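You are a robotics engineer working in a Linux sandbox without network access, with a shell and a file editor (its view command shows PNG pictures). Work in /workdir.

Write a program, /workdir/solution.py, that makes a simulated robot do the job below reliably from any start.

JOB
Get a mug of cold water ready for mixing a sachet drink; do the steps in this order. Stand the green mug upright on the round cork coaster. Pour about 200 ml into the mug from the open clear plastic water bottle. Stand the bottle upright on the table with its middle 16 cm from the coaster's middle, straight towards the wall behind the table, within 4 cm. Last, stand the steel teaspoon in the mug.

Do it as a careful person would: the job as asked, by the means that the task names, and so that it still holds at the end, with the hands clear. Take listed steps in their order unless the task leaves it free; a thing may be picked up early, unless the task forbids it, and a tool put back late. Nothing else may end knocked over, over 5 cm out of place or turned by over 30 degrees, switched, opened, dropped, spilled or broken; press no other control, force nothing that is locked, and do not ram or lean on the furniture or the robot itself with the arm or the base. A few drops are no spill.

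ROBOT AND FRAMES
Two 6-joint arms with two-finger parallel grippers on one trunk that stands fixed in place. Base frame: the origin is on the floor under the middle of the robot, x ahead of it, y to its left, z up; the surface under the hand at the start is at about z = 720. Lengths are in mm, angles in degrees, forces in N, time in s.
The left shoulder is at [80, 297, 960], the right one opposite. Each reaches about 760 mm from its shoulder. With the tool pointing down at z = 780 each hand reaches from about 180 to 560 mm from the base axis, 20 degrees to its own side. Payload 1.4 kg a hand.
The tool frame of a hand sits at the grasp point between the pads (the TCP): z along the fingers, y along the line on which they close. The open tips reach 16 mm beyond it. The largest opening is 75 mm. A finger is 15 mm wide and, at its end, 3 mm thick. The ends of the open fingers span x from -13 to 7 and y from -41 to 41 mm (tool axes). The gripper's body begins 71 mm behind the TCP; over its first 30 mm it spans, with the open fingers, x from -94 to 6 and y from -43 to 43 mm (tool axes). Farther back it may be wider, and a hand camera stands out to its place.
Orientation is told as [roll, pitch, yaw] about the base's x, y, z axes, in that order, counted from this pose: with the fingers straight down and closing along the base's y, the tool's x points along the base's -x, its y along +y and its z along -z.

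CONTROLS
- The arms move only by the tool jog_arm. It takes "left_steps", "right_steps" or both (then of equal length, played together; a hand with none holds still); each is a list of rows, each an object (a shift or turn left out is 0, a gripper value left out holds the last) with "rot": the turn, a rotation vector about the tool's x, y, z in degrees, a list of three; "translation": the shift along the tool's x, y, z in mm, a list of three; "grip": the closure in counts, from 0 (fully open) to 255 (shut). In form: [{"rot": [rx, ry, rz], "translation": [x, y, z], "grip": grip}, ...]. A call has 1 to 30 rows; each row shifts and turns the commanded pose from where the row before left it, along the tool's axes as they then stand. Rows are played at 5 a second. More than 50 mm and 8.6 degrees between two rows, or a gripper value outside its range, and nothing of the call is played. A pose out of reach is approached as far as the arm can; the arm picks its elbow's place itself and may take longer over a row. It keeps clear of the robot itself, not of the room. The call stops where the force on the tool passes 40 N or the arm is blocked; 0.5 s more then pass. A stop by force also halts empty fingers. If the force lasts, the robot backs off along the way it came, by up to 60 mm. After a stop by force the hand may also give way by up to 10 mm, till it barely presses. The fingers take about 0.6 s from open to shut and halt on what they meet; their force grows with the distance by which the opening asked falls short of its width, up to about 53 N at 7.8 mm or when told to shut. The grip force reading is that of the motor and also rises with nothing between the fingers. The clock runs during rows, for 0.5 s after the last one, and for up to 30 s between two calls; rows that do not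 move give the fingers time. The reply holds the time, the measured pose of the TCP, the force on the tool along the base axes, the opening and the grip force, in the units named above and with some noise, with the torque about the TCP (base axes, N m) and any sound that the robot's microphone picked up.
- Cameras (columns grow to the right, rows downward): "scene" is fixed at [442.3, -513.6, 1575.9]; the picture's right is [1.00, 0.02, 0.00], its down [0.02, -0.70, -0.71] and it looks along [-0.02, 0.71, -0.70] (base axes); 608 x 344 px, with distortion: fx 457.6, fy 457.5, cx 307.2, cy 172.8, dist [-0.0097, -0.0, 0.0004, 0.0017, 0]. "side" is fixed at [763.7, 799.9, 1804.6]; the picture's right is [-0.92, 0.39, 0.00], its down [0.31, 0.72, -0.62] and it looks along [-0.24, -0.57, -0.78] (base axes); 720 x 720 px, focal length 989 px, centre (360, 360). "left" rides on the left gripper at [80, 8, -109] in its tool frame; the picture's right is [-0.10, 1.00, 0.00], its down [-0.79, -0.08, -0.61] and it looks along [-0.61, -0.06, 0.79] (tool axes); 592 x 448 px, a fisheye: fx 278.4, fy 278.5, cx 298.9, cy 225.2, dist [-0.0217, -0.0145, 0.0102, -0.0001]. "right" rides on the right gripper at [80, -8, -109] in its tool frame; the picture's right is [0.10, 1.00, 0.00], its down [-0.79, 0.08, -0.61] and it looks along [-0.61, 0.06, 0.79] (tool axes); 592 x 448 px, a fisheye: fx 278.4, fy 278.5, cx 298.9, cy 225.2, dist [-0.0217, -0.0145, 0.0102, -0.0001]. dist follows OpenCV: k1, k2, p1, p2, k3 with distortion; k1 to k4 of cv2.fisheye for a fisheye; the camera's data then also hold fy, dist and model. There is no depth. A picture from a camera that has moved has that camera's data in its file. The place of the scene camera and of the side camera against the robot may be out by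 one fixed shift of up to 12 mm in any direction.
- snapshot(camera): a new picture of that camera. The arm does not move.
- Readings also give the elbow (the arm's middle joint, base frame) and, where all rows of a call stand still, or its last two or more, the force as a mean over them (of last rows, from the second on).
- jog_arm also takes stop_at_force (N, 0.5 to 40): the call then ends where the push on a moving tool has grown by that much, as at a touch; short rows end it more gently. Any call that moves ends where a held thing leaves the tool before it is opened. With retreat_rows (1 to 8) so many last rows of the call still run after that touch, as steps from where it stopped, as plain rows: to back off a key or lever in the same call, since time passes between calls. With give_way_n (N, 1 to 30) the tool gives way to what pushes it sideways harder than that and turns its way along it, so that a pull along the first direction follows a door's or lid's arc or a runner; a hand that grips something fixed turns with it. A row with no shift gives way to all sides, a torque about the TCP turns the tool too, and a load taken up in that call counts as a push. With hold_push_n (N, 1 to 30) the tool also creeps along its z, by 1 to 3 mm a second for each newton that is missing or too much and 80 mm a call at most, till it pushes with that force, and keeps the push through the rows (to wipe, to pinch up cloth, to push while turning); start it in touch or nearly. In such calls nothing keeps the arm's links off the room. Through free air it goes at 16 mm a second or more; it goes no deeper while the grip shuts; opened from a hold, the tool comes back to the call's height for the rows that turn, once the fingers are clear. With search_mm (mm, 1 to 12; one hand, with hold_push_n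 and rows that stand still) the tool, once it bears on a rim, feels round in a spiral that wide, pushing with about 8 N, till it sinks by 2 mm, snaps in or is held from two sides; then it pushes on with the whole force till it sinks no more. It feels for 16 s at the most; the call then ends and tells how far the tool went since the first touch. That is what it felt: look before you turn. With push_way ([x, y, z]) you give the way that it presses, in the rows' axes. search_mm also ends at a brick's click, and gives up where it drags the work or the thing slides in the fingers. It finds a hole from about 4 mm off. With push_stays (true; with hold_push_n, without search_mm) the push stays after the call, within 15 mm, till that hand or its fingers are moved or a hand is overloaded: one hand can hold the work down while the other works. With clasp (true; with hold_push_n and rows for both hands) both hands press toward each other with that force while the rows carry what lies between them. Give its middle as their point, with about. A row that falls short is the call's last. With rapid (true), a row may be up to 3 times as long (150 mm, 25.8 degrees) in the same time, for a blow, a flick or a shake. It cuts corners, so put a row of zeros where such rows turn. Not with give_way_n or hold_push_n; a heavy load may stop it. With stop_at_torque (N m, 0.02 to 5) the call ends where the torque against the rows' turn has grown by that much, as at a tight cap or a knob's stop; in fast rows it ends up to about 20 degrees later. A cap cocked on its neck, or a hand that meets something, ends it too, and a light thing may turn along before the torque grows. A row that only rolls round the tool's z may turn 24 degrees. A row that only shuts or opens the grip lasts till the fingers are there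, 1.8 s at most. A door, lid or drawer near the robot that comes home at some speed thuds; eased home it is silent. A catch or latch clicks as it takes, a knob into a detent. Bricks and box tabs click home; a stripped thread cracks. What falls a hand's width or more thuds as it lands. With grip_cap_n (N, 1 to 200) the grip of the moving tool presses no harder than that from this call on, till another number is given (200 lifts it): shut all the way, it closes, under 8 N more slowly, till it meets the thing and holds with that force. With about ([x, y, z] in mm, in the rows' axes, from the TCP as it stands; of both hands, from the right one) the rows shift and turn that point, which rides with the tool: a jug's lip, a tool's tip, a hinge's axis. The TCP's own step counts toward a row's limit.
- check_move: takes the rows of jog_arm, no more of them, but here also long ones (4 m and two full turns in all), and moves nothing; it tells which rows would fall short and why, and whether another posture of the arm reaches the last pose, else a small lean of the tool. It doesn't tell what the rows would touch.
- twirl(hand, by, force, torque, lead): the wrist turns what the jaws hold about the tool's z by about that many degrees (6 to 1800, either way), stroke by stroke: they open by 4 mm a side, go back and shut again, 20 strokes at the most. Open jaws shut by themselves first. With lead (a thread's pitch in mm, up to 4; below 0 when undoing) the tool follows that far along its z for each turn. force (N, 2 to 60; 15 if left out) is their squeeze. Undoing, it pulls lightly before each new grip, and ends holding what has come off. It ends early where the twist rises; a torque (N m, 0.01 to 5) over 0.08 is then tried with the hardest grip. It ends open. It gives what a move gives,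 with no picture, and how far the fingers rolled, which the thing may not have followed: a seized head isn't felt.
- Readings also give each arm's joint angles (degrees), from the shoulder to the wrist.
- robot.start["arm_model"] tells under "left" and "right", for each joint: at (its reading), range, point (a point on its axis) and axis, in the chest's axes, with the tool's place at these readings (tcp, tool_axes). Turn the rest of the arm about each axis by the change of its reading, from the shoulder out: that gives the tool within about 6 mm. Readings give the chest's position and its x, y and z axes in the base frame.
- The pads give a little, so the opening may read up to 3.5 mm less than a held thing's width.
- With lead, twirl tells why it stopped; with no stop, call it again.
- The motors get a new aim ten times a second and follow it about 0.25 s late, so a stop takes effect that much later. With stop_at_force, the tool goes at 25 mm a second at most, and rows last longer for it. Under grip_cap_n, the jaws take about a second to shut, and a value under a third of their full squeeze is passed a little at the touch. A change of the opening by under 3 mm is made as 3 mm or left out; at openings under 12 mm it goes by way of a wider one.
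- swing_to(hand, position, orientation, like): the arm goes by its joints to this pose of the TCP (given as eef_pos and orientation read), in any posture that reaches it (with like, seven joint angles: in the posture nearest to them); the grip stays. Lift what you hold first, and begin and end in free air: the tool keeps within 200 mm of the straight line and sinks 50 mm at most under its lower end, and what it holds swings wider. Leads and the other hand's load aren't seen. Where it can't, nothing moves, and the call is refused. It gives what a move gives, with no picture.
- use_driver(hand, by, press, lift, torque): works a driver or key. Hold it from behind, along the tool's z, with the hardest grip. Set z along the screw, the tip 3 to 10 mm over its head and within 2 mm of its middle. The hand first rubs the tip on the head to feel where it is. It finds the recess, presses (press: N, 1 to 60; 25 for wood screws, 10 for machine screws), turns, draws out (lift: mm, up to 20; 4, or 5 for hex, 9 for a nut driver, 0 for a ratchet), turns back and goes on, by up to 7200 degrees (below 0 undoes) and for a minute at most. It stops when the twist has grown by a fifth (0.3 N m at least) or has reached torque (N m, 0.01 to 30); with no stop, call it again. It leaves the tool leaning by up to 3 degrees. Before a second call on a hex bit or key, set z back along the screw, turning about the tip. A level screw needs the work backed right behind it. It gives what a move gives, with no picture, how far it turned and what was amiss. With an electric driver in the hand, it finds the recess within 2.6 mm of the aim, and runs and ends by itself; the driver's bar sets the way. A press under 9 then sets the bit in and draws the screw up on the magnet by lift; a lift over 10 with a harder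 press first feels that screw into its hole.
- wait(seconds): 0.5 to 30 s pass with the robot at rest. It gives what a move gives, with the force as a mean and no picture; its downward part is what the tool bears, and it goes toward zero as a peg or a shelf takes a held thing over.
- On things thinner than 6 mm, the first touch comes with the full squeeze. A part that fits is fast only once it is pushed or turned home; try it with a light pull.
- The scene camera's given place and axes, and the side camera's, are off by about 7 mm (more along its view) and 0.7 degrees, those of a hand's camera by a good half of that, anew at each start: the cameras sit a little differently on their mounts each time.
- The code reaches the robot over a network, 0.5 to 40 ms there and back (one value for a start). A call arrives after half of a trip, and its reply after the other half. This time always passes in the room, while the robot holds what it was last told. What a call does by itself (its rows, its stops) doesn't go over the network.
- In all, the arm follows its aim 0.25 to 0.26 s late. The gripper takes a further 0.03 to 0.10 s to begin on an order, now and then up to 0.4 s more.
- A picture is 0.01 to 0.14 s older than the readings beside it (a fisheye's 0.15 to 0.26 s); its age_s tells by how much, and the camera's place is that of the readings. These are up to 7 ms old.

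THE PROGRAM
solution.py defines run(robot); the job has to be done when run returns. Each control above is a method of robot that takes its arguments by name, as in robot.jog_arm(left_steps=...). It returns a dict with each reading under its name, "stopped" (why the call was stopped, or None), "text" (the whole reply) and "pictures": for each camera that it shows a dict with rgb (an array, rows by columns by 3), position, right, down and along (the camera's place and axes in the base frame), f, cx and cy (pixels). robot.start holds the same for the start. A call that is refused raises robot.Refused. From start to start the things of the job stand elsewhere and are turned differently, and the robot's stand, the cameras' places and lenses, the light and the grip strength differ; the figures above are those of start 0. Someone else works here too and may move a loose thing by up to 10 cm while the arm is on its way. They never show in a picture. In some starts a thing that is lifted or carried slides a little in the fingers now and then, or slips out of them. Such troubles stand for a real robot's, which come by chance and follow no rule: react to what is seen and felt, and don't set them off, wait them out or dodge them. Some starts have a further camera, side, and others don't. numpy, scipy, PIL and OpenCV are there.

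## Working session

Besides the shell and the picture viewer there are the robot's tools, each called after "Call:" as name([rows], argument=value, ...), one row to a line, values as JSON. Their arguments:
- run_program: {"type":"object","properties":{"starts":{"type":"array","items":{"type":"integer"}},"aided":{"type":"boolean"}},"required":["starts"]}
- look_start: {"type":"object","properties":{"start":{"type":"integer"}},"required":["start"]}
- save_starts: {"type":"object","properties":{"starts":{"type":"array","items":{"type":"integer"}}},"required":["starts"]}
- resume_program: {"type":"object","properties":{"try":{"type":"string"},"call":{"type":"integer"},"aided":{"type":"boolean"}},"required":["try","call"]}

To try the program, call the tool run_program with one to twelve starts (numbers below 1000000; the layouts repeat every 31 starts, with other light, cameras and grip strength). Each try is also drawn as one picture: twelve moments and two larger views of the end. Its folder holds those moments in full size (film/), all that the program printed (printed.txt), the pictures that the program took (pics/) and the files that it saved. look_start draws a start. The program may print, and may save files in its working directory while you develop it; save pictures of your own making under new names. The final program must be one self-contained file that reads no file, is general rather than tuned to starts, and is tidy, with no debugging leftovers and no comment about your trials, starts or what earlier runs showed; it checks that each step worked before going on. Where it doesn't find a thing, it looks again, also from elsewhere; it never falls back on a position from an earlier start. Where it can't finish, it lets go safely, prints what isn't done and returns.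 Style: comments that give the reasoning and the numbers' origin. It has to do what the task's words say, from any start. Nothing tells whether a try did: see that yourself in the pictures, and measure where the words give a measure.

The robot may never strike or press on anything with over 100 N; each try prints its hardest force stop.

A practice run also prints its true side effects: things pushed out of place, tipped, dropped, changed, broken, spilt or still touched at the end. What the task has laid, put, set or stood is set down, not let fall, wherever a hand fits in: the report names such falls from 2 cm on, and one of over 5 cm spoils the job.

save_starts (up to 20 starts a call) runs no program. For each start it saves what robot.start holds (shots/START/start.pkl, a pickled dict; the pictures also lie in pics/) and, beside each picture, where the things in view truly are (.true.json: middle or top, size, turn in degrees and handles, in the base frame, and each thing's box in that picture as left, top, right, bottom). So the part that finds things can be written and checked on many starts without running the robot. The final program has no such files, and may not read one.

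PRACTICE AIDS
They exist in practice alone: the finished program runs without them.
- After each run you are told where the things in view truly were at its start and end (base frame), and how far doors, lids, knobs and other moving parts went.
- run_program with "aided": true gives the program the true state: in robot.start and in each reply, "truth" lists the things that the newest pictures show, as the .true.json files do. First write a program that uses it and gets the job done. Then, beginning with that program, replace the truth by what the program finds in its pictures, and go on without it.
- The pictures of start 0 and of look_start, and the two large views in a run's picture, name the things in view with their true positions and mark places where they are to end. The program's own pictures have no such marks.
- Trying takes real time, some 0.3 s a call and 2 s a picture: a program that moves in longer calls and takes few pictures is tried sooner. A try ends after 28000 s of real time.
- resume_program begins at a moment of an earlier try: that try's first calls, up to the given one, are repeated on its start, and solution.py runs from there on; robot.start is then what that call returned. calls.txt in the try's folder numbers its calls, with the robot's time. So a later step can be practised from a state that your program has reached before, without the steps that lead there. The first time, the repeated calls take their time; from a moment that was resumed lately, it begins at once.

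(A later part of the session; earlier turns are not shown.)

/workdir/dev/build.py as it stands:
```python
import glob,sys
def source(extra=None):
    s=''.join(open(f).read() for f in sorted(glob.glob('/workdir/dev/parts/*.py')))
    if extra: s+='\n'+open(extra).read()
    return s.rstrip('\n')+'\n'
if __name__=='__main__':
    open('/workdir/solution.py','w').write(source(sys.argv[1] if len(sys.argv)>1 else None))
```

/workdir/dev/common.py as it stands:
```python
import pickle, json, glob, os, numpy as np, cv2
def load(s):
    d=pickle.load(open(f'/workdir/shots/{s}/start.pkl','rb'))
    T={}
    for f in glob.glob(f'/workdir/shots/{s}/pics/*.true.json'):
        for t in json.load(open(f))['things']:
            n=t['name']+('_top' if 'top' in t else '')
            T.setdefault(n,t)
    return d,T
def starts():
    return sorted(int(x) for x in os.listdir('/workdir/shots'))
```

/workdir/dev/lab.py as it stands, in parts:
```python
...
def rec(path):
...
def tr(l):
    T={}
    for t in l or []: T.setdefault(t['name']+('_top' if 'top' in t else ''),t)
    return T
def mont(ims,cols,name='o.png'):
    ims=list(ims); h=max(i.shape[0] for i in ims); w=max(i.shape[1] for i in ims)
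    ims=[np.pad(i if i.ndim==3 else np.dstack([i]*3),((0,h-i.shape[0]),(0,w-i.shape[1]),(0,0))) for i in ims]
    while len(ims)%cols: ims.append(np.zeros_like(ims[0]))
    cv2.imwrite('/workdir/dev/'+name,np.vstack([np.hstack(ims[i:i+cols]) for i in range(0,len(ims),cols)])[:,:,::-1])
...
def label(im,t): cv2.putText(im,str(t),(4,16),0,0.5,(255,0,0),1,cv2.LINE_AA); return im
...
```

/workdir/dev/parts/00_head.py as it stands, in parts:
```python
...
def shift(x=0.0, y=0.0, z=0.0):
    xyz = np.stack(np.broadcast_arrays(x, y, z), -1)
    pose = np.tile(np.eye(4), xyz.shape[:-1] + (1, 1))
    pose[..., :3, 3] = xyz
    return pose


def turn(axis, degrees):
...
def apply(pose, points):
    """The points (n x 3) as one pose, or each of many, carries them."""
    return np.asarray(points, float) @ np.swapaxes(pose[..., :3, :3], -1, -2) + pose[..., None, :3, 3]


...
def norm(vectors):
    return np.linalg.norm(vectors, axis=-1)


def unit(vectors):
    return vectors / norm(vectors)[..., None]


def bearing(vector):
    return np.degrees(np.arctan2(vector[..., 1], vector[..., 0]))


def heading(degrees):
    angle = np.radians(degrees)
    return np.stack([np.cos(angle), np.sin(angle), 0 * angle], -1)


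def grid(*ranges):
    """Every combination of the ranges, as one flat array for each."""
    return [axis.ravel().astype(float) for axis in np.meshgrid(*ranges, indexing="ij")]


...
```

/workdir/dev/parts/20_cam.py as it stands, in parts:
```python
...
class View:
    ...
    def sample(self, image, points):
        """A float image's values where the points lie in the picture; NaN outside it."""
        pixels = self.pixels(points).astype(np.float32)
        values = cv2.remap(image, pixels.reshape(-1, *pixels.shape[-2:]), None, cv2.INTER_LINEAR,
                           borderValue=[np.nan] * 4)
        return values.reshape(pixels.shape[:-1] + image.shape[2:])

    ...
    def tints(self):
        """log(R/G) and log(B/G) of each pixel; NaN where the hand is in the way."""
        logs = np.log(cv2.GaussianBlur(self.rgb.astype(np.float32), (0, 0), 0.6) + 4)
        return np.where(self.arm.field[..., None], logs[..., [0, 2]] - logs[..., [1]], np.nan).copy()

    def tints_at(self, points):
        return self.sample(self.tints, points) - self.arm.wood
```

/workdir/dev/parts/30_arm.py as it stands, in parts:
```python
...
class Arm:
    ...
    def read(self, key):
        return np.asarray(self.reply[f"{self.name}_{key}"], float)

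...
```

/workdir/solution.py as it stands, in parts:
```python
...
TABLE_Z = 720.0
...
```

```bash
cd /workdir/dev; cat > parts/50_see.py <<'EOF'

# -------------------------------------------------------------------------- things
# Colours are taken as log(R/G) and log(B/G), less those of the table's wood, which
# cancels shadows, brightness and a camera's cast. A stain maps the two to a value
# between 0 and 1; it is (factor of the first, factor of the second, constant).

GREEN = (-3.3, 0.0, -0.5)
CORK = (5.0, 0.0, 0.0)
GREY = (0.0, 4.0, -0.2)
YELLOW = (0.5, -1.0, 0.5)
BLUE = (-1.0, 1.0, -0.5)


def hoop(radius, z, half_span=180, count=16):
    """Points on a level circle, evenly to both sides of +x."""
    return radius * heading(np.linspace(-half_span, half_span, 2 * count + 1)[1::2]) + z * UP


def edge(stain, points, outward):
    """Marks for where a stain ends. A mark is (stain, point, way into the stain, way out of it)."""
    points, outward = np.broadcast_arrays(points, outward)
    return np.stack([np.broadcast_to(stain, points.shape), points, -outward, outward], 1)


def stripe(stain, points, across):
    """Marks for a thin line of a stain."""
    marks = np.concatenate([edge(stain, points, across), edge(stain, points, -across)])
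    return marks * np.array([1, 1, 0, 2])[:, None]


def flanks(stain, radius, heights):
    """Marks for both sides of a cylinder seen from +x; a near eye's rays graze it at about 80 degrees."""
    angles, z = grid([-80, 80], heights)
    return edge(stain, radius * heading(angles) + np.outer(z, UP), heading(angles))


class Thing:
    """One of the job's things. Its frame has z up and its origin where it stands.

    facing: marks that look the same from all sides, given for an eye towards +x
    fixed: marks that turn with the thing
    solids: upright cylinders (x, radius, height) that cover it
    """

    def __init__(self, name, mass, solids, facing, fixed=(), clear=0.3):
        self.name, self.mass, self.clear = name, mass, clear
        self.solids = np.array(solids, float)
        self.facing = np.concatenate(facing)
        self.fixed = np.concatenate(fixed) if fixed else None
        self.skin = np.concatenate([hoop(radius, z, count=8) + [x, 0, 0] for x, radius, height in solids
                                    for z in np.linspace(0, height, 2 + height // 30)])
        self.pose = None

    @property
    def place(self):
        return self.pose[:3, 3]

    def contrasts(self, view, poses, gap, turned=True):
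        """For each pose, each mark's contrast over `gap` mm to both sides; NaN where it is not in sight."""
        eye = np.einsum("nji,nj->ni", poses[:, :3, :3], view.eye - poses[:, :3, 3])
        groups = [(self.facing, poses @ turn("z", bearing(eye)))]
        if turned and self.fixed is not None:
            groups.append((self.fixed, poses))
        found = []
        for marks, frames in groups:
            stain, point, *ways = marks.transpose(1, 0, 2)
            inner, outer = [view.tints_at(apply(frames, point + gap * way)) for way in ways]
            found.append(((inner * stain[:, :2]).sum(-1) + stain[:, 2]).clip(0, 1)
                         - ((outer * stain[:, :2]).sum(-1) + stain[:, 2]).clip(0, 1))
        return np.concatenate(found, 1)

    def ranked(self, views, poses, gap, turned=True):
        """The poses, those that suit the views best first."""
        scores = sum(np.nansum(self.contrasts(view, poses, gap, turned), 1) for view in views)
        return poses[np.argsort(-scores, kind="stable")]

    def clarity(self, views, pose):
        """The mean contrast of the marks; a view counts as showing at least half of them."""
        found = np.array([self.contrasts(view, pose[None], 4.0) for view in views])
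        return np.nansum(found) / max(np.isfinite(found).sum(), found[0].size / 2)

    def polish(self, views, pose, nudges):
        """Climbs to the best pose near this one; nudges(step) gives the changes that are allowed."""
        for step in (4.0, 2.0, 1.0, 0.5):
            for _ in range(8):
                last, pose = pose, self.ranked(views, pose @ nudges(step), max(step, 2.5))[0]
                if np.array_equal(last, pose):
                    break
        return pose

    def search(self, views, xs, ys, level):
        """The best upright pose over this grid, and its clarity."""
        def nudges(step):
            x, y, yaw = grid([0, -step, step], [0, -step, step], [0] if self.fixed is None else [0, -step, step])
            return shift(x, y) @ turn("z", yaw)

        poses = self.ranked(views, shift(*grid(xs, ys, [level])), 6.0, turned=False)[:60]
        if self.fixed is not None:
            poses = self.ranked(views, (poses[:, None] @ turn("z", np.arange(0, 360, 4))).reshape(-1, 4, 4), 4.0)
        pose = self.polish(views, poses[0], nudges)
        return pose, self.clarity(views, pose)


# The sizes below were measured on pictures of the things.

MUG_RADIUS, MUG_HEIGHT, MUG_BORE, MUG_FLOOR = 39.0, 95.0, 35.0, 6.0
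COASTER_HEIGHT = 6.0
BOTTLE_HEIGHT = 213.0


def make_mug():
    # The glaze mirrors its surroundings at the outline, so the green ends 3 mm inside it.
    ear = np.array([[50, 0, 79], [62, 0, 75], [70, 0, 63], [71, 0, 50], [67, 0, 36], [59, 0, 23], [50, 0, 16]], float)
    return Thing("mug", 0.3, [(0, 39, 95), (58, 19, 85)],
                 facing=[flanks(GREEN, 36, np.arange(12, 90, 10)),
                         edge(GREEN, hoop(36, 92.5, 70, 10), unit(hoop(-0.7, 1, 70, 10))),
                         edge(GREEN, hoop(36, 1.5, 60, 6), unit(hoop(1, -1, 60, 6)))],
                 fixed=[stripe(GREEN, ear, 1.6 * unit(ear - [42, 0, 50])), stripe(GREEN, ear, 1.6 * heading(90))])


def make_coaster():
    return Thing("coaster", 0.01, [(0, 50, 6)], facing=[edge(CORK, hoop(50, 4, count=24), hoop(1, 0, count=24))])


def make_bottle():
    # The label (65 to 113 mm) has a blue line along both edges; the neck has a yellow ring.
    return Thing("bottle", 0.4, [(0, 32, 145), (0, 24, 175), (0, 16, 213)],
                 facing=[flanks(GREY, 31, np.arange(68, 112, 8)),
                         stripe(BLUE, hoop(32, 112.5, 55, 6), UP), edge(BLUE, hoop(32, 65, 55, 8), -UP),
                         stripe(YELLOW, hoop(15, 201, 80, 8), UP)])


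def make_spoon():
    # The origin is under the bowl's middle. The handle falls from the neck to the table.
    bowl = hoop(1, 0)
    handle = np.column_stack([np.arange(-32, -113, -8), np.zeros(11), np.linspace(12, -1, 11).clip(1.5)])
    return Thing("spoon", 0.02, [(0, 22, 14), (-45, 22, 13), (-92, 25, 6)],
                 facing=[edge(GREY, hoop(17, 9, count=8), hoop(1, 0, count=8))],
                 fixed=[edge(GREY, bowl * [22, 14, 0] + 10 * UP, bowl), stripe(GREY, handle, 1.3 * heading(90)),
                        edge(GREY, np.tile([-117, 0, 1.5], (2, 1)), heading(180))])


def learn_wood(arm, views):
    """Takes the table's tints as this arm's camera sees them."""
    table = np.column_stack(grid(np.arange(330, 700, 10), np.arange(-350, 350, 10), [TABLE_Z]))
    arm.wood = np.nanmedian([view.sample(view.tints, table) for view in views if view.arm is arm], axis=(0, 1))
EOF
cat > v8.py <<'EOF'
from lab import *
import time
def truepose(T,n):
    t=T[{'mug':'mug','coaster':'coaster','bottle':'water bottle','spoon':'teaspoon'}[n]]; c=np.array(t['centre'],float); y=t['yaw']
    c+={'mug':-19,'spoon':47}.get(n,0)*heading(y)
    return shift(c[0],c[1],720)@turn('z',y if n in('mug','spoon') else 0)
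def d(p,q): return np.r_[(p-q)[:2,3],(bearing(p[:3,0])-bearing(q[:3,0])+180)%360-180]
if __name__=='__main__':
  for r in ['008_start1','008_start4','008_start17','008_start10']:
    D,arms,V=rec(r); T=tr(D['start']['truth'])
    for th in make_mug(),make_coaster(),make_bottle(),make_spoon():
        t=time.time(); p,c=th.search(V[:22],np.arange(230,800,7),np.arange(-500,550,7),720)
        print(r,th.name,d(p,truepose(T,th.name)),round(c,2),round(time.time()-t,1))
        o=[]
        for i,v in enumerate(V):
            if np.isfinite(th.contrasts(v,p[None],4)).mean()>0.6:
                q,c=th.search([v],p[0,3]+np.arange(-120,120,5),p[1,3]+np.arange(-120,120,5),720)
                # false: best elsewhere
                f=th.search([v],p[0,3]+np.arange(-120,120,5),p[1,3]+np.arange(-120,120,5)+(250 if p[1,3]<0 else -250),720)[1]
                o.append(f'{i}:{norm(d(q,p)[:2]):.0f}/{d(q,p)[2]:.0f}/{c*100:.0f}/{f*100:.0f}')
        print('   ',' '.join(o))
EOF
python v8.py
```

```text
008_start1 mug [-5.52  0.68  2.5 ] 0.52 4.7
    0:1/2/77/13 1:0/1/78/14 2:3/-0/80/23 3:2/-2/62/19 4:4/-4/52/13 5:1/-2/66/20 6:3/-2/55/3 7:1/1/52/9 9:0/2/79/17 10:2/2/75/15 11:1/34/63/10 12:1/38/52/4 13:7/49/60/15 14:8/52/52/10 15:1/-136/51/0 16:1/48/57/13 17:1/-148/37/0 18:1/-0/52/4 20:2/26/55/14 22:6/28/46/14 23:2/28/52/25 24:102/-150/31/15 25:108/152/33/22 26:5/28/45/14 27:1/5/76/2 28:2/5/86/19 30:0/1/83/18 31:2/4/89/18 32:1/5/85/18
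008_start1 coaster [-5.5  0.5  0. ] 0.45 2.0
    0:1/0/51/5 1:1/0/49/7 2:6/0/49/10 3:2/0/53/1 6:3/0/59/3 7:1/0/66/3 9:0/0/59/10 11:1/0/27/6 12:2/0/19/3 13:8/0/16/3 14:5/0/37/1 15:0/0/73/1 17:0/0/57/4 18:1/0/66/4 20:3/0/37/3 22:2/0/35/6 23:1/0/36/4 24:4/0/36/6 25:4/0/30/4 26:2/0/35/8 30:1/0/53/2 31:2/0/53/4
008_start1 bottle [-3.5  1.   0. ] 0.29 3.8
    0:5/0/40/16 1:3/0/36/4 2:2/0/34/12 3:1/0/30/5 4:1/0/34/3 5:1/0/41/5 6:2/0/24/1 7:0/0/36/6 9:1/0/46/6 11:1/0/27/19 12:3/0/23/18 13:6/0/29/17 14:5/0/19/5 17:8/0/14/6 18:1/0/34/6 20:2/0/27/16 22:2/0/36/12 23:1/0/48/22 24:4/0/40/17 25:86/0/20/8 26:2/0/36/13
008_start1 spoon [-6.05 -0.4  -0.5 ] 0.52 2.6
    0:1/-0/89/25 1:1/-0/82/31 2:2/0/89/23 5:2/2/91/18 7:3/-1/76/27 8:1/-1/85/7 9:1/-0/86/34 10:2/0/82/4 11:4/-142/17/28 12:8/-6/24/28 13:131/-91/41/24 14:3/154/30/20 15:4/-1/59/16 16:6/-4/30/16 17:1/-0/45/14 20:8/-2/32/34 22:11/-4/30/32 23:137/-88/63/32 24:144/-78/36/44 25:144/-83/28/25 26:10/-4/27/31 30:1/-0/89/62 31:2/0/92/9 32:1/-0/92/5
008_start4 mug [-1.49  0.6  -1.  ] 0.54 4.4
    0:3/159/62/12 1:2/152/67/13 2:2/145/64/16 3:7/-0/70/0 4:1/2/65/9 5:2/0/74/13 6:2/8/59/0 7:2/-174/65/1 9:1/164/66/11 11:2/-125/51/1 12:1/1/69/1 13:3/2/88/1 18:2/-174/64/1 19:1/32/61/0 20:9/-174/43/1 21:1/-173/46/1 22:3/-3/40/1 23:6/2/27/16 24:30/-118/25/13 25:93/18/18/12 26:4/-2/43/1 27:2/177/68/1
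008_start4 coaster [-4.5 -2.   0. ] 0.55 2.0
    0:2/0/49/2 1:2/0/49/2 2:7/0/47/2 3:4/0/56/6 4:2/0/68/2 5:3/0/58/3 6:2/0/59/1 7:2/0/67/2 9:3/0/58/2 11:3/0/64/1 12:3/0/62/1 13:7/0/47/14 14:2/0/65/3 16:2/0/72/2 17:0/0/65/2 18:2/0/67/3 20:2/0/67/2 21:2/0/66/2 22:4/0/66/1 23:5/0/69/1 24:8/0/62/1 25:9/0/58/1 26:4/0/65/1 27:2/0/67/2 28:2/0/67/3 29:3/0/69/1
008_start4 bottle [-2. -1.  0.] 0.28 3.5
    0:2/0/30/12 1:2/0/23/9 2:10/0/21/13 3:3/0/25/3 5:4/0/32/9 6:2/0/26/7 9:7/0/32/13 11:3/0/35/11 12:2/0/33/7 13:4/0/39/11 16:34/0/7/14 18:2/0/34/9 19:0/0/40/9 20:3/0/35/7 21:3/0/36/5 22:2/0/41/10 23:2/0/52/6 24:4/0/49/21 25:5/0/36/16 26:3/0/41/10 27:3/0/38/12 28:6/0/43/13 29:8/0/37/24
008_start4 spoon [-4.7  -3.48  0.5 ] 0.7 2.2
    0:3/2/68/21 1:1/0/73/17 2:1/1/68/16 5:1/-0/78/20 6:2/0/79/35 7:0/-0/89/2 9:1/0/88/21 11:0/0/65/42 12:2/0/58/33 13:4/-0/49/27 14:2/-0/66/9 15:1/-2/74/14 17:1/0/83/42 20:0/0/76/27 22:3/0/75/25 23:1/0/68/24 24:4/2/38/17 25:68/-146/26/15 26:2/-0/74/20 27:1/0/90/32 28:1/0/95/28 29:2/0/97/28
008_start17 mug [-2.9  -1.97  2.5 ] 0.63 4.3
    0:2/-124/67/13 1:2/-180/68/10 2:5/172/67/15 3:7/-144/65/4 4:1/-2/67/10 5:2/176/69/12 6:1/-0/69/0 7:1/0/83/2 9:0/-168/66/12 11:1/-0/54/28 12:1/0/73/2 13:2/-0/60/7 18:0/-0/84/1 19:1/1/84/0 20:1/3/78/1 21:1/3/76/2 22:3/-88/50/8 23:2/-90/56/18 24:14/-89/48/35 25:18/-89/46/35 26:2/-88/51/9 27:4/-170/67/2 28:3/-123/70/12 29:2/-122/69/16
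008_start17 coaster [-3. -3.  0.] 0.55 1.7
    0:3/0/49/3 1:4/0/50/3 2:7/0/47/3 3:4/0/58/3 4:1/0/67/1 6:1/0/58/2 7:1/0/63/2 9:2/0/56/3 11:2/0/60/1 12:2/0/59/1 13:5/0/39/4 14:1/0/69/3 16:2/0/72/4 17:1/0/59/3 18:1/0/64/3 20:1/0/66/2 22:2/0/63/2 23:3/0/64/1 24:5/0/58/0 25:7/0/54/1 26:2/0/63/1 27:5/0/59/3
008_start17 bottle [-1.5 -1.5  0. ] 0.29 3.7
    0:4/0/26/13 1:8/0/22/14 2:21/0/21/12 3:4/0/20/4 5:9/0/23/9 6:4/0/27/4 11:0/0/41/14 12:0/0/29/6 13:2/0/38/11 18:2/0/41/13 19:1/0/32/9 20:0/0/32/7 21:0/0/36/6 22:1/0/45/10 23:1/0/66/7 24:3/0/66/21 25:3/0/42/17 26:1/0/44/10
008_start17 spoon [-5.6  -3.58  0.5 ] 0.63 2.4
    0:4/0/66/2 1:3/1/79/2 2:5/0/73/5 3:4/0/81/13 5:1/0/93/12 7:1/0/92/2 8:0/-0/95/25 9:2/0/84/1 10:2/0/80/21 11:5/-0/38/12 12:3/0/38/11 13:10/-2/30/14 14:1/2/50/32 15:2/-0/89/6 16:4/0/66/15 17:2/0/69/1 18:1/-0/92/1 20:2/0/60/2 22:4/0/52/3 23:6/2/39/4 24:75/-151/18/12 25:81/-151/18/17 26:3/0/49/2 27:2/0/90/2 28:1/0/93/7 29:2/0/94/5
008_start10 mug [-3.14  6.63  0.  ] 0.57 4.4
    0:2/-77/67/9 1:1/-84/61/1 2:6/-95/67/13 3:4/4/62/1 4:1/4/66/0 5:1/3/76/3 6:2/2/47/0 7:1/-18/58/2 9:2/1/67/1 11:1/0/71/16 12:2/-2/67/14 13:5/-2/72/15 14:4/-2/76/4 15:2/-2/53/2 16:0/-3/85/2 17:2/-2/45/3 18:1/-13/55/1 20:1/-0/66/2 21:1/62/61/8 22:2/-0/71/4 23:1/-0/71/19 24:4/1/65/21 25:6/-84/69/34 26:2/-0/73/4 28:2/6/76/2 30:1/2/51/2 31:2/1/44/1 32:3/1/36/2
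008_start10 coaster [-3.   4.5  0. ] 0.4 1.8
    0:3/0/48/9 1:4/0/49/8 2:6/0/47/4 3:4/0/53/10 6:0/0/55/9 7:1/0/65/5 9:3/0/56/9 11:5/0/26/9 12:5/0/14/6 13:11/0/19/9 14:3/0/37/12 15:2/0/72/0 16:3/0/38/7 17:2/0/58/4 18:1/0/67/6 20:4/0/38/8 22:3/0/30/12 23:3/0/31/5 24:6/0/27/15 25:10/0/27/7 26:2/0/31/10 30:2/0/60/10 31:4/0/64/12 32:2/0/61/11
008_start10 bottle [-2.  5.  0.] 0.27 4.2
    0:1/0/34/17 1:0/0/27/4 2:2/0/27/12 3:3/0/24/4 4:4/0/35/6 5:7/0/33/17 6:3/0/24/25 7:2/0/36/11 9:6/0/38/7 11:4/0/35/10 12:4/0/33/19 13:14/0/42/12 14:3/0/27/6 16:13/0/23/9 17:2/0/15/8 18:1/0/34/6 20:4/0/32/14 22:0/0/43/10 23:2/0/56/18 24:4/0/44/13 25:4/0/27/4 26:0/0/42/12 30:5/0/40/25 31:8/0/44/13 32:2/0/49/35
008_start10 spoon [-4.09  2.78  1.5 ] 0.63 2.2
    0:1/0/67/27 1:1/0/70/32 2:4/-2/45/20 5:1/0/88/33 7:1/0/89/23 9:1/-0/88/31 11:5/1/48/34 12:6/1/48/40 13:80/-106/34/35 14:5/0/40/29 15:3/-1/88/15 17:1/0/83/31 22:3/-0/72/31 23:1/-0/51/35 24:4/1/26/45 25:160/-134/21/28 26:1/0/68/36 30:1/-1/93/40 31:1/0/96/33 32:2/0/96/32
```

```bash
cd /workdir/dev; python - <<'EOF'
p='parts/50_see.py'; s=open(p).read()
a=s.index("def edge("); b=s.index("def flanks(")
s=s[:a]+'''def edge(stain, points, outward):
    """Marks for where a stain ends. A mark is (stain, point, the way into the stain, two ways out of it)."""
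    return np.stack(np.broadcast_arrays(stain, points, -outward, outward, outward), 1)


def stripe(stain, points, across):
    """Marks for a thin line of a stain."""
    return np.stack(np.broadcast_arrays(stain, points, 0, 2 * across, -2 * across), 1)


'''+s[b:]
a=s.index("            inner, outer = [view"); b=s.index("        return np.concatenate(found, 1)")
s=s[:a]+'''            tints = np.array([view.tints_at(apply(frames, point + gap * way)) for way in ways])
            stained = (tints[..., 0] * stain[:, 0] + tints[..., 1] * stain[:, 1] + stain[:, 2]).clip(0, 1)
            found.append(stained[0] - stained[1:].max(0))
'''+s[b:]
s=s.replace("stripe(BLUE, hoop(32, 112.5, 55, 6), UP)","stripe(BLUE, hoop(32, 112.5, 55, 10), UP)").replace("hoop(15, 201, 80, 8)","hoop(15, 201, 80, 12)")
s=s.replace("""np.arange(-32, -113, -8), np.zeros(11), np.linspace(12, -1, 11).clip(1.5)""","""np.linspace(-32, -112, 17), np.zeros(17), np.linspace(12, -1, 17).clip(1.5)""")
open(p,'w').write(s)
EOF
python v8.py | cut -c1-420; cat > v9.py <<'EOF'
from common import *
from lab import mont,label
ims=[]
for s in (0,2,3,5,6):
    d,T=load(s)
    if 'side' in d['pictures']: ims.append(label(d['pictures']['side']['rgb'].copy(),s)); print(s,d['pictures']['side']['position'])
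mont(ims[:2],2)
EOF
python v9.py
```

```text
008_start1 mug [-5.52  0.68  2.  ] 0.53 8.2
    0:1/2/82/16 1:0/2/80/8 2:2/-0/83/14 3:2/-1/58/9 5:1/-0/59/11 6:4/-1/48/2 7:1/-173/59/4 9:1/2/80/11 10:2/3/77/10 11:0/-144/58/4 12:1/-136/43/3 13:8/129/55/6 14:6/-116/53/5 15:2/-135/61/0 16:1/-126/57/9 17:1/-148/46/0 18:1/115/57/3 20:3/22/54/5 22:7/21/37/6 23:1/28/53/14 24:70/-150/23/12 25:131/152/27/18 26:8/20/39/8 27:0/1/71/2 28:2/4/86/13 30:0/1/81/11 31:2/4/89/12 32:1/6/85/10
008_start1 coaster [-5.5  0.5  0. ] 0.45 3.1
    0:1/0/51/5 1:1/0/49/7 2:6/0/49/10 3:2/0/53/1 6:3/0/59/3 7:1/0/66/3 9:0/0/59/10 11:1/0/27/6 12:2/0/19/3 13:8/0/16/3 14:5/0/37/1 15:0/0/73/1 17:0/0/57/4 18:1/0/66/4 20:3/0/37/3 22:2/0/35/6 23:1/0/36/4 24:4/0/36/6 25:4/0/30/4 26:2/0/35/8 30:1/0/53/2 31:2/0/53/4
008_start1 bottle [-3.5  1.   0. ] 0.29 4.5
    0:5/0/41/1 1:2/0/38/2 2:2/0/34/10 3:1/0/30/5 4:26/0/18/1 5:1/0/41/5 6:2/0/25/2 7:0/0/35/5 9:1/0/47/4 11:1/0/28/18 12:3/0/24/13 13:5/0/28/19 14:6/0/19/5 16:1/0/16/14 17:8/0/16/5 18:1/0/34/2 20:2/0/26/5 22:2/0/36/14 23:1/0/45/22 24:4/0/38/19 25:85/0/21/9 26:2/0/35/31
008_start1 spoon [-5.88 -0.37 -0.5 ] 0.52 2.6
    0:2/0/89/25 1:1/-0/83/25 2:2/0/89/22 5:1/1/92/16 7:3/-2/76/24 8:1/-1/86/31 9:0/-0/85/28 10:2/0/82/3 11:5/-2/18/19 12:8/-2/24/21 13:130/78/28/19 14:3/-2/33/20 15:4/-1/61/11 16:6/-2/31/19 17:1/-1/47/14 20:7/-2/34/23 22:9/-2/31/26 23:138/-89/55/28 24:126/-59/19/39 25:131/134/16/25 26:10/-3/28/25 30:1/0/89/49 31:2/-0/90/7 32:1/-0/90/5
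008_start4 mug [-1.29  0.33 -1.  ] 0.6 4.6
    0:3/112/58/4 1:3/-2/63/1 2:2/-3/65/12 3:7/-1/75/0 4:1/0/67/0 5:1/-0/77/4 6:2/8/67/0 7:1/19/68/1 9:0/66/62/4 11:2/-121/47/1 12:1/1/71/1 13:3/2/89/1 16:1/94/55/1 18:1/-41/66/1 19:1/31/71/0 20:1/-168/41/1 21:2/-171/46/1 22:2/-109/36/1 23:6/3/25/6 24:25/-125/18/5 25:77/-121/9/7 26:3/-112/39/1 27:1/-89/67/1 28:2/-130/62/6
008_start4 coaster [-4.5 -2.   0. ] 0.55 2.1
    0:2/0/49/2 1:2/0/49/2 2:7/0/47/2 3:4/0/56/6 4:2/0/68/2 5:3/0/58/3 6:2/0/59/1 7:2/0/67/2 9:3/0/58/2 11:3/0/64/1 12:3/0/62/1 13:7/0/47/14 14:2/0/65/3 16:2/0/72/2 17:0/0/65/2 18:2/0/67/3 20:2/0/67/2 21:2/0/66/2 22:4/0/66/1 23:5/0/69/1 24:8/0/62/1 25:9/0/58/1 26:4/0/65/1 27:2/0/67/2 28:2/0/67/3 29:3/0/69/1
008_start4 bottle [-2.5 -1.   0. ] 0.28 3.9
    0:0/0/30/11 1:4/0/23/8 2:11/0/20/10 3:4/0/25/1 5:4/0/33/6 6:3/0/27/4 9:6/0/33/1 11:1/0/36/1 12:1/0/33/4 13:4/0/39/3 16:34/0/6/6 18:2/0/36/7 19:1/0/39/1 20:0/0/35/4 21:1/0/35/2 22:2/0/39/-1 23:2/0/51/7 24:4/0/44/22 25:5/0/30/17 26:2/0/39/0 27:3/0/39/3 28:6/0/41/10 29:8/0/36/23
008_start4 spoon [-4.7  -3.48  0.5 ] 0.71 2.5
    0:2/1/70/17 1:1/0/71/18 2:2/2/69/14 5:1/0/78/21 6:1/-0/78/27 7:1/-1/90/5 9:1/0/87/21 11:1/0/65/26 12:2/-0/60/12 13:4/-0/47/18 14:1/-0/66/6 15:0/-1/69/10 17:1/0/83/3 20:1/0/76/37 22:4/-0/74/15 23:1/-1/66/13 24:3/-1/33/13 25:61/-138/10/7 26:2/-0/75/15 27:1/0/90/26 28:1/0/94/24 29:2/0/96/23
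008_start17 mug [-2.9  -1.97  2.5 ] 0.68 4.5
    0:1/112/65/4 1:2/55/76/3 2:5/81/71/8 3:6/43/68/2 4:1/-2/69/0 5:2/54/69/4 6:1/-0/70/0 7:1/0/83/1 9:1/67/63/4 11:1/-2/50/8 12:1/-1/75/1 13:2/-3/56/1 18:1/-1/86/1 19:1/1/84/0 20:1/2/80/1 21:0/2/78/1 22:3/146/43/1 23:2/-86/54/2 24:11/-86/38/21 25:16/-85/31/24 26:3/-76/43/1 27:4/69/69/1 28:2/108/68/4 29:2/-92/66/7
008_start17 coaster [-3. -3.  0.] 0.55 2.0
    0:3/0/49/3 1:4/0/50/3 2:7/0/47/3 3:4/0/58/3 4:1/0/67/1 6:1/0/58/2 7:1/0/63/2 9:2/0/56/3 11:2/0/60/1 12:2/0/59/1 13:5/0/39/4 14:1/0/69/3 16:2/0/72/4 17:1/0/59/3 18:1/0/64/3 20:1/0/66/2 22:2/0/63/2 23:3/0/64/1 24:5/0/58/0 25:7/0/54/1 26:2/0/63/1 27:5/0/59/3
008_start17 bottle [-1.5 -1.5  0. ] 0.29 3.5
    0:2/0/26/9 1:7/0/23/5 2:17/0/21/8 3:4/0/20/6 5:5/0/23/5 6:3/0/28/2 11:1/0/43/11 12:0/0/29/2 13:2/0/36/2 18:2/0/38/4 19:1/0/32/3 20:0/0/32/4 21:0/0/36/1 22:1/0/43/0 23:2/0/65/8 24:2/0/65/22 25:2/0/40/18 26:2/0/43/0
008_start17 spoon [-5.6  -3.58  0.5 ] 0.63 2.5
    0:4/1/69/2 1:3/0/80/1 2:5/1/74/4 3:3/0/82/11 5:2/0/94/11 7:1/0/92/2 8:1/-0/94/23 9:1/0/84/1 10:3/0/81/18 11:6/0/40/13 12:4/-1/42/5 13:8/-0/30/14 14:2/0/53/30 15:3/-0/88/5 16:4/-0/69/5 17:2/0/70/1 18:1/-0/92/1 20:3/0/59/2 22:5/0/52/2 23:7/2/37/4 24:89/-149/15/7 25:77/-147/15/11 26:3/0/48/3 27:2/0/89/3 28:2/0/93/4 29:2/0/94/4
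008_start10 mug [-3.67  6.65  0.  ] 0.61 4.4
    0:1/0/71/3 1:1/0/66/1 2:5/-1/69/4 3:5/4/68/1 4:1/1/62/0 5:1/2/74/1 6:2/114/53/0 7:1/140/66/1 9:2/0/69/1 11:1/0/77/9 12:2/0/71/1 13:6/0/73/8 14:5/-2/75/2 15:2/-106/47/1 16:1/-3/83/1 17:1/-116/43/2 18:0/137/66/1 20:2/0/65/1 21:2/-174/63/2 22:2/0/73/0 23:1/-0/71/5 24:4/-0/69/12 25:6/-86/68/22 26:2/0/74/0 28:2/2/75/2 30:1/114/59/1 31:3/122/45/1
008_start10 coaster [-3.   4.5  0. ] 0.4 2.1
    0:3/0/48/9 1:4/0/49/8 2:6/0/47/4 3:4/0/53/10 6:0/0/55/9 7:1/0/65/5 9:3/0/56/9 11:5/0/26/9 12:5/0/14/6 13:11/0/19/9 14:3/0/37/12 15:2/0/72/0 16:3/0/38/7 17:2/0/58/4 18:1/0/67/6 20:4/0/38/8 22:3/0/30/12 23:3/0/31/5 24:6/0/27/15 25:10/0/27/7 26:2/0/31/10 30:2/0/60/10 31:4/0/64/12 32:2/0/61/11
008_start10 bottle [-2.  5.  0.] 0.27 3.6
    0:2/0/34/5 1:1/0/29/9 2:2/0/27/9 3:2/0/25/6 4:4/0/35/0 5:7/0/33/17 6:2/0/26/28 7:2/0/35/11 9:6/0/38/5 11:4/0/35/29 12:4/0/34/14 13:10/0/42/13 14:3/0/26/5 16:13/0/24/10 17:7/0/15/9 18:1/0/33/12 20:4/0/31/5 22:0/0/42/2 23:2/0/54/21 24:4/0/36/15 25:15/0/-1/4 26:0/0/41/2 30:4/0/41/28 31:8/0/42/28 32:2/0/51/30
008_start10 spoon [-4.09  2.78  1.5 ] 0.61 2.3
    0:1/0/68/24 1:0/0/69/26 2:4/-2/41/19 5:1/0/88/29 7:1/0/88/21 9:1/-0/86/25 11:2/-1/47/28 12:6/1/47/32 13:8/-33/23/28 14:6/-0/38/17 15:3/-1/87/21 17:1/-1/84/18 22:3/-0/72/19 23:2/-1/50/56 24:4/164/22/38 25:6/-160/19/27 26:1/0/68/26 30:1/-1/92/30 31:1/0/95/30 32:1/-0/94/28
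0 [ 763.7  799.9 1804.6]
2 [ 545.3 -507.5 1569.3]
3 [ 708.6 -703.6 1497.9]
5 [  48.8 -637.3 1111.1]
6 [  34.6 1530.8 1958.8]
```

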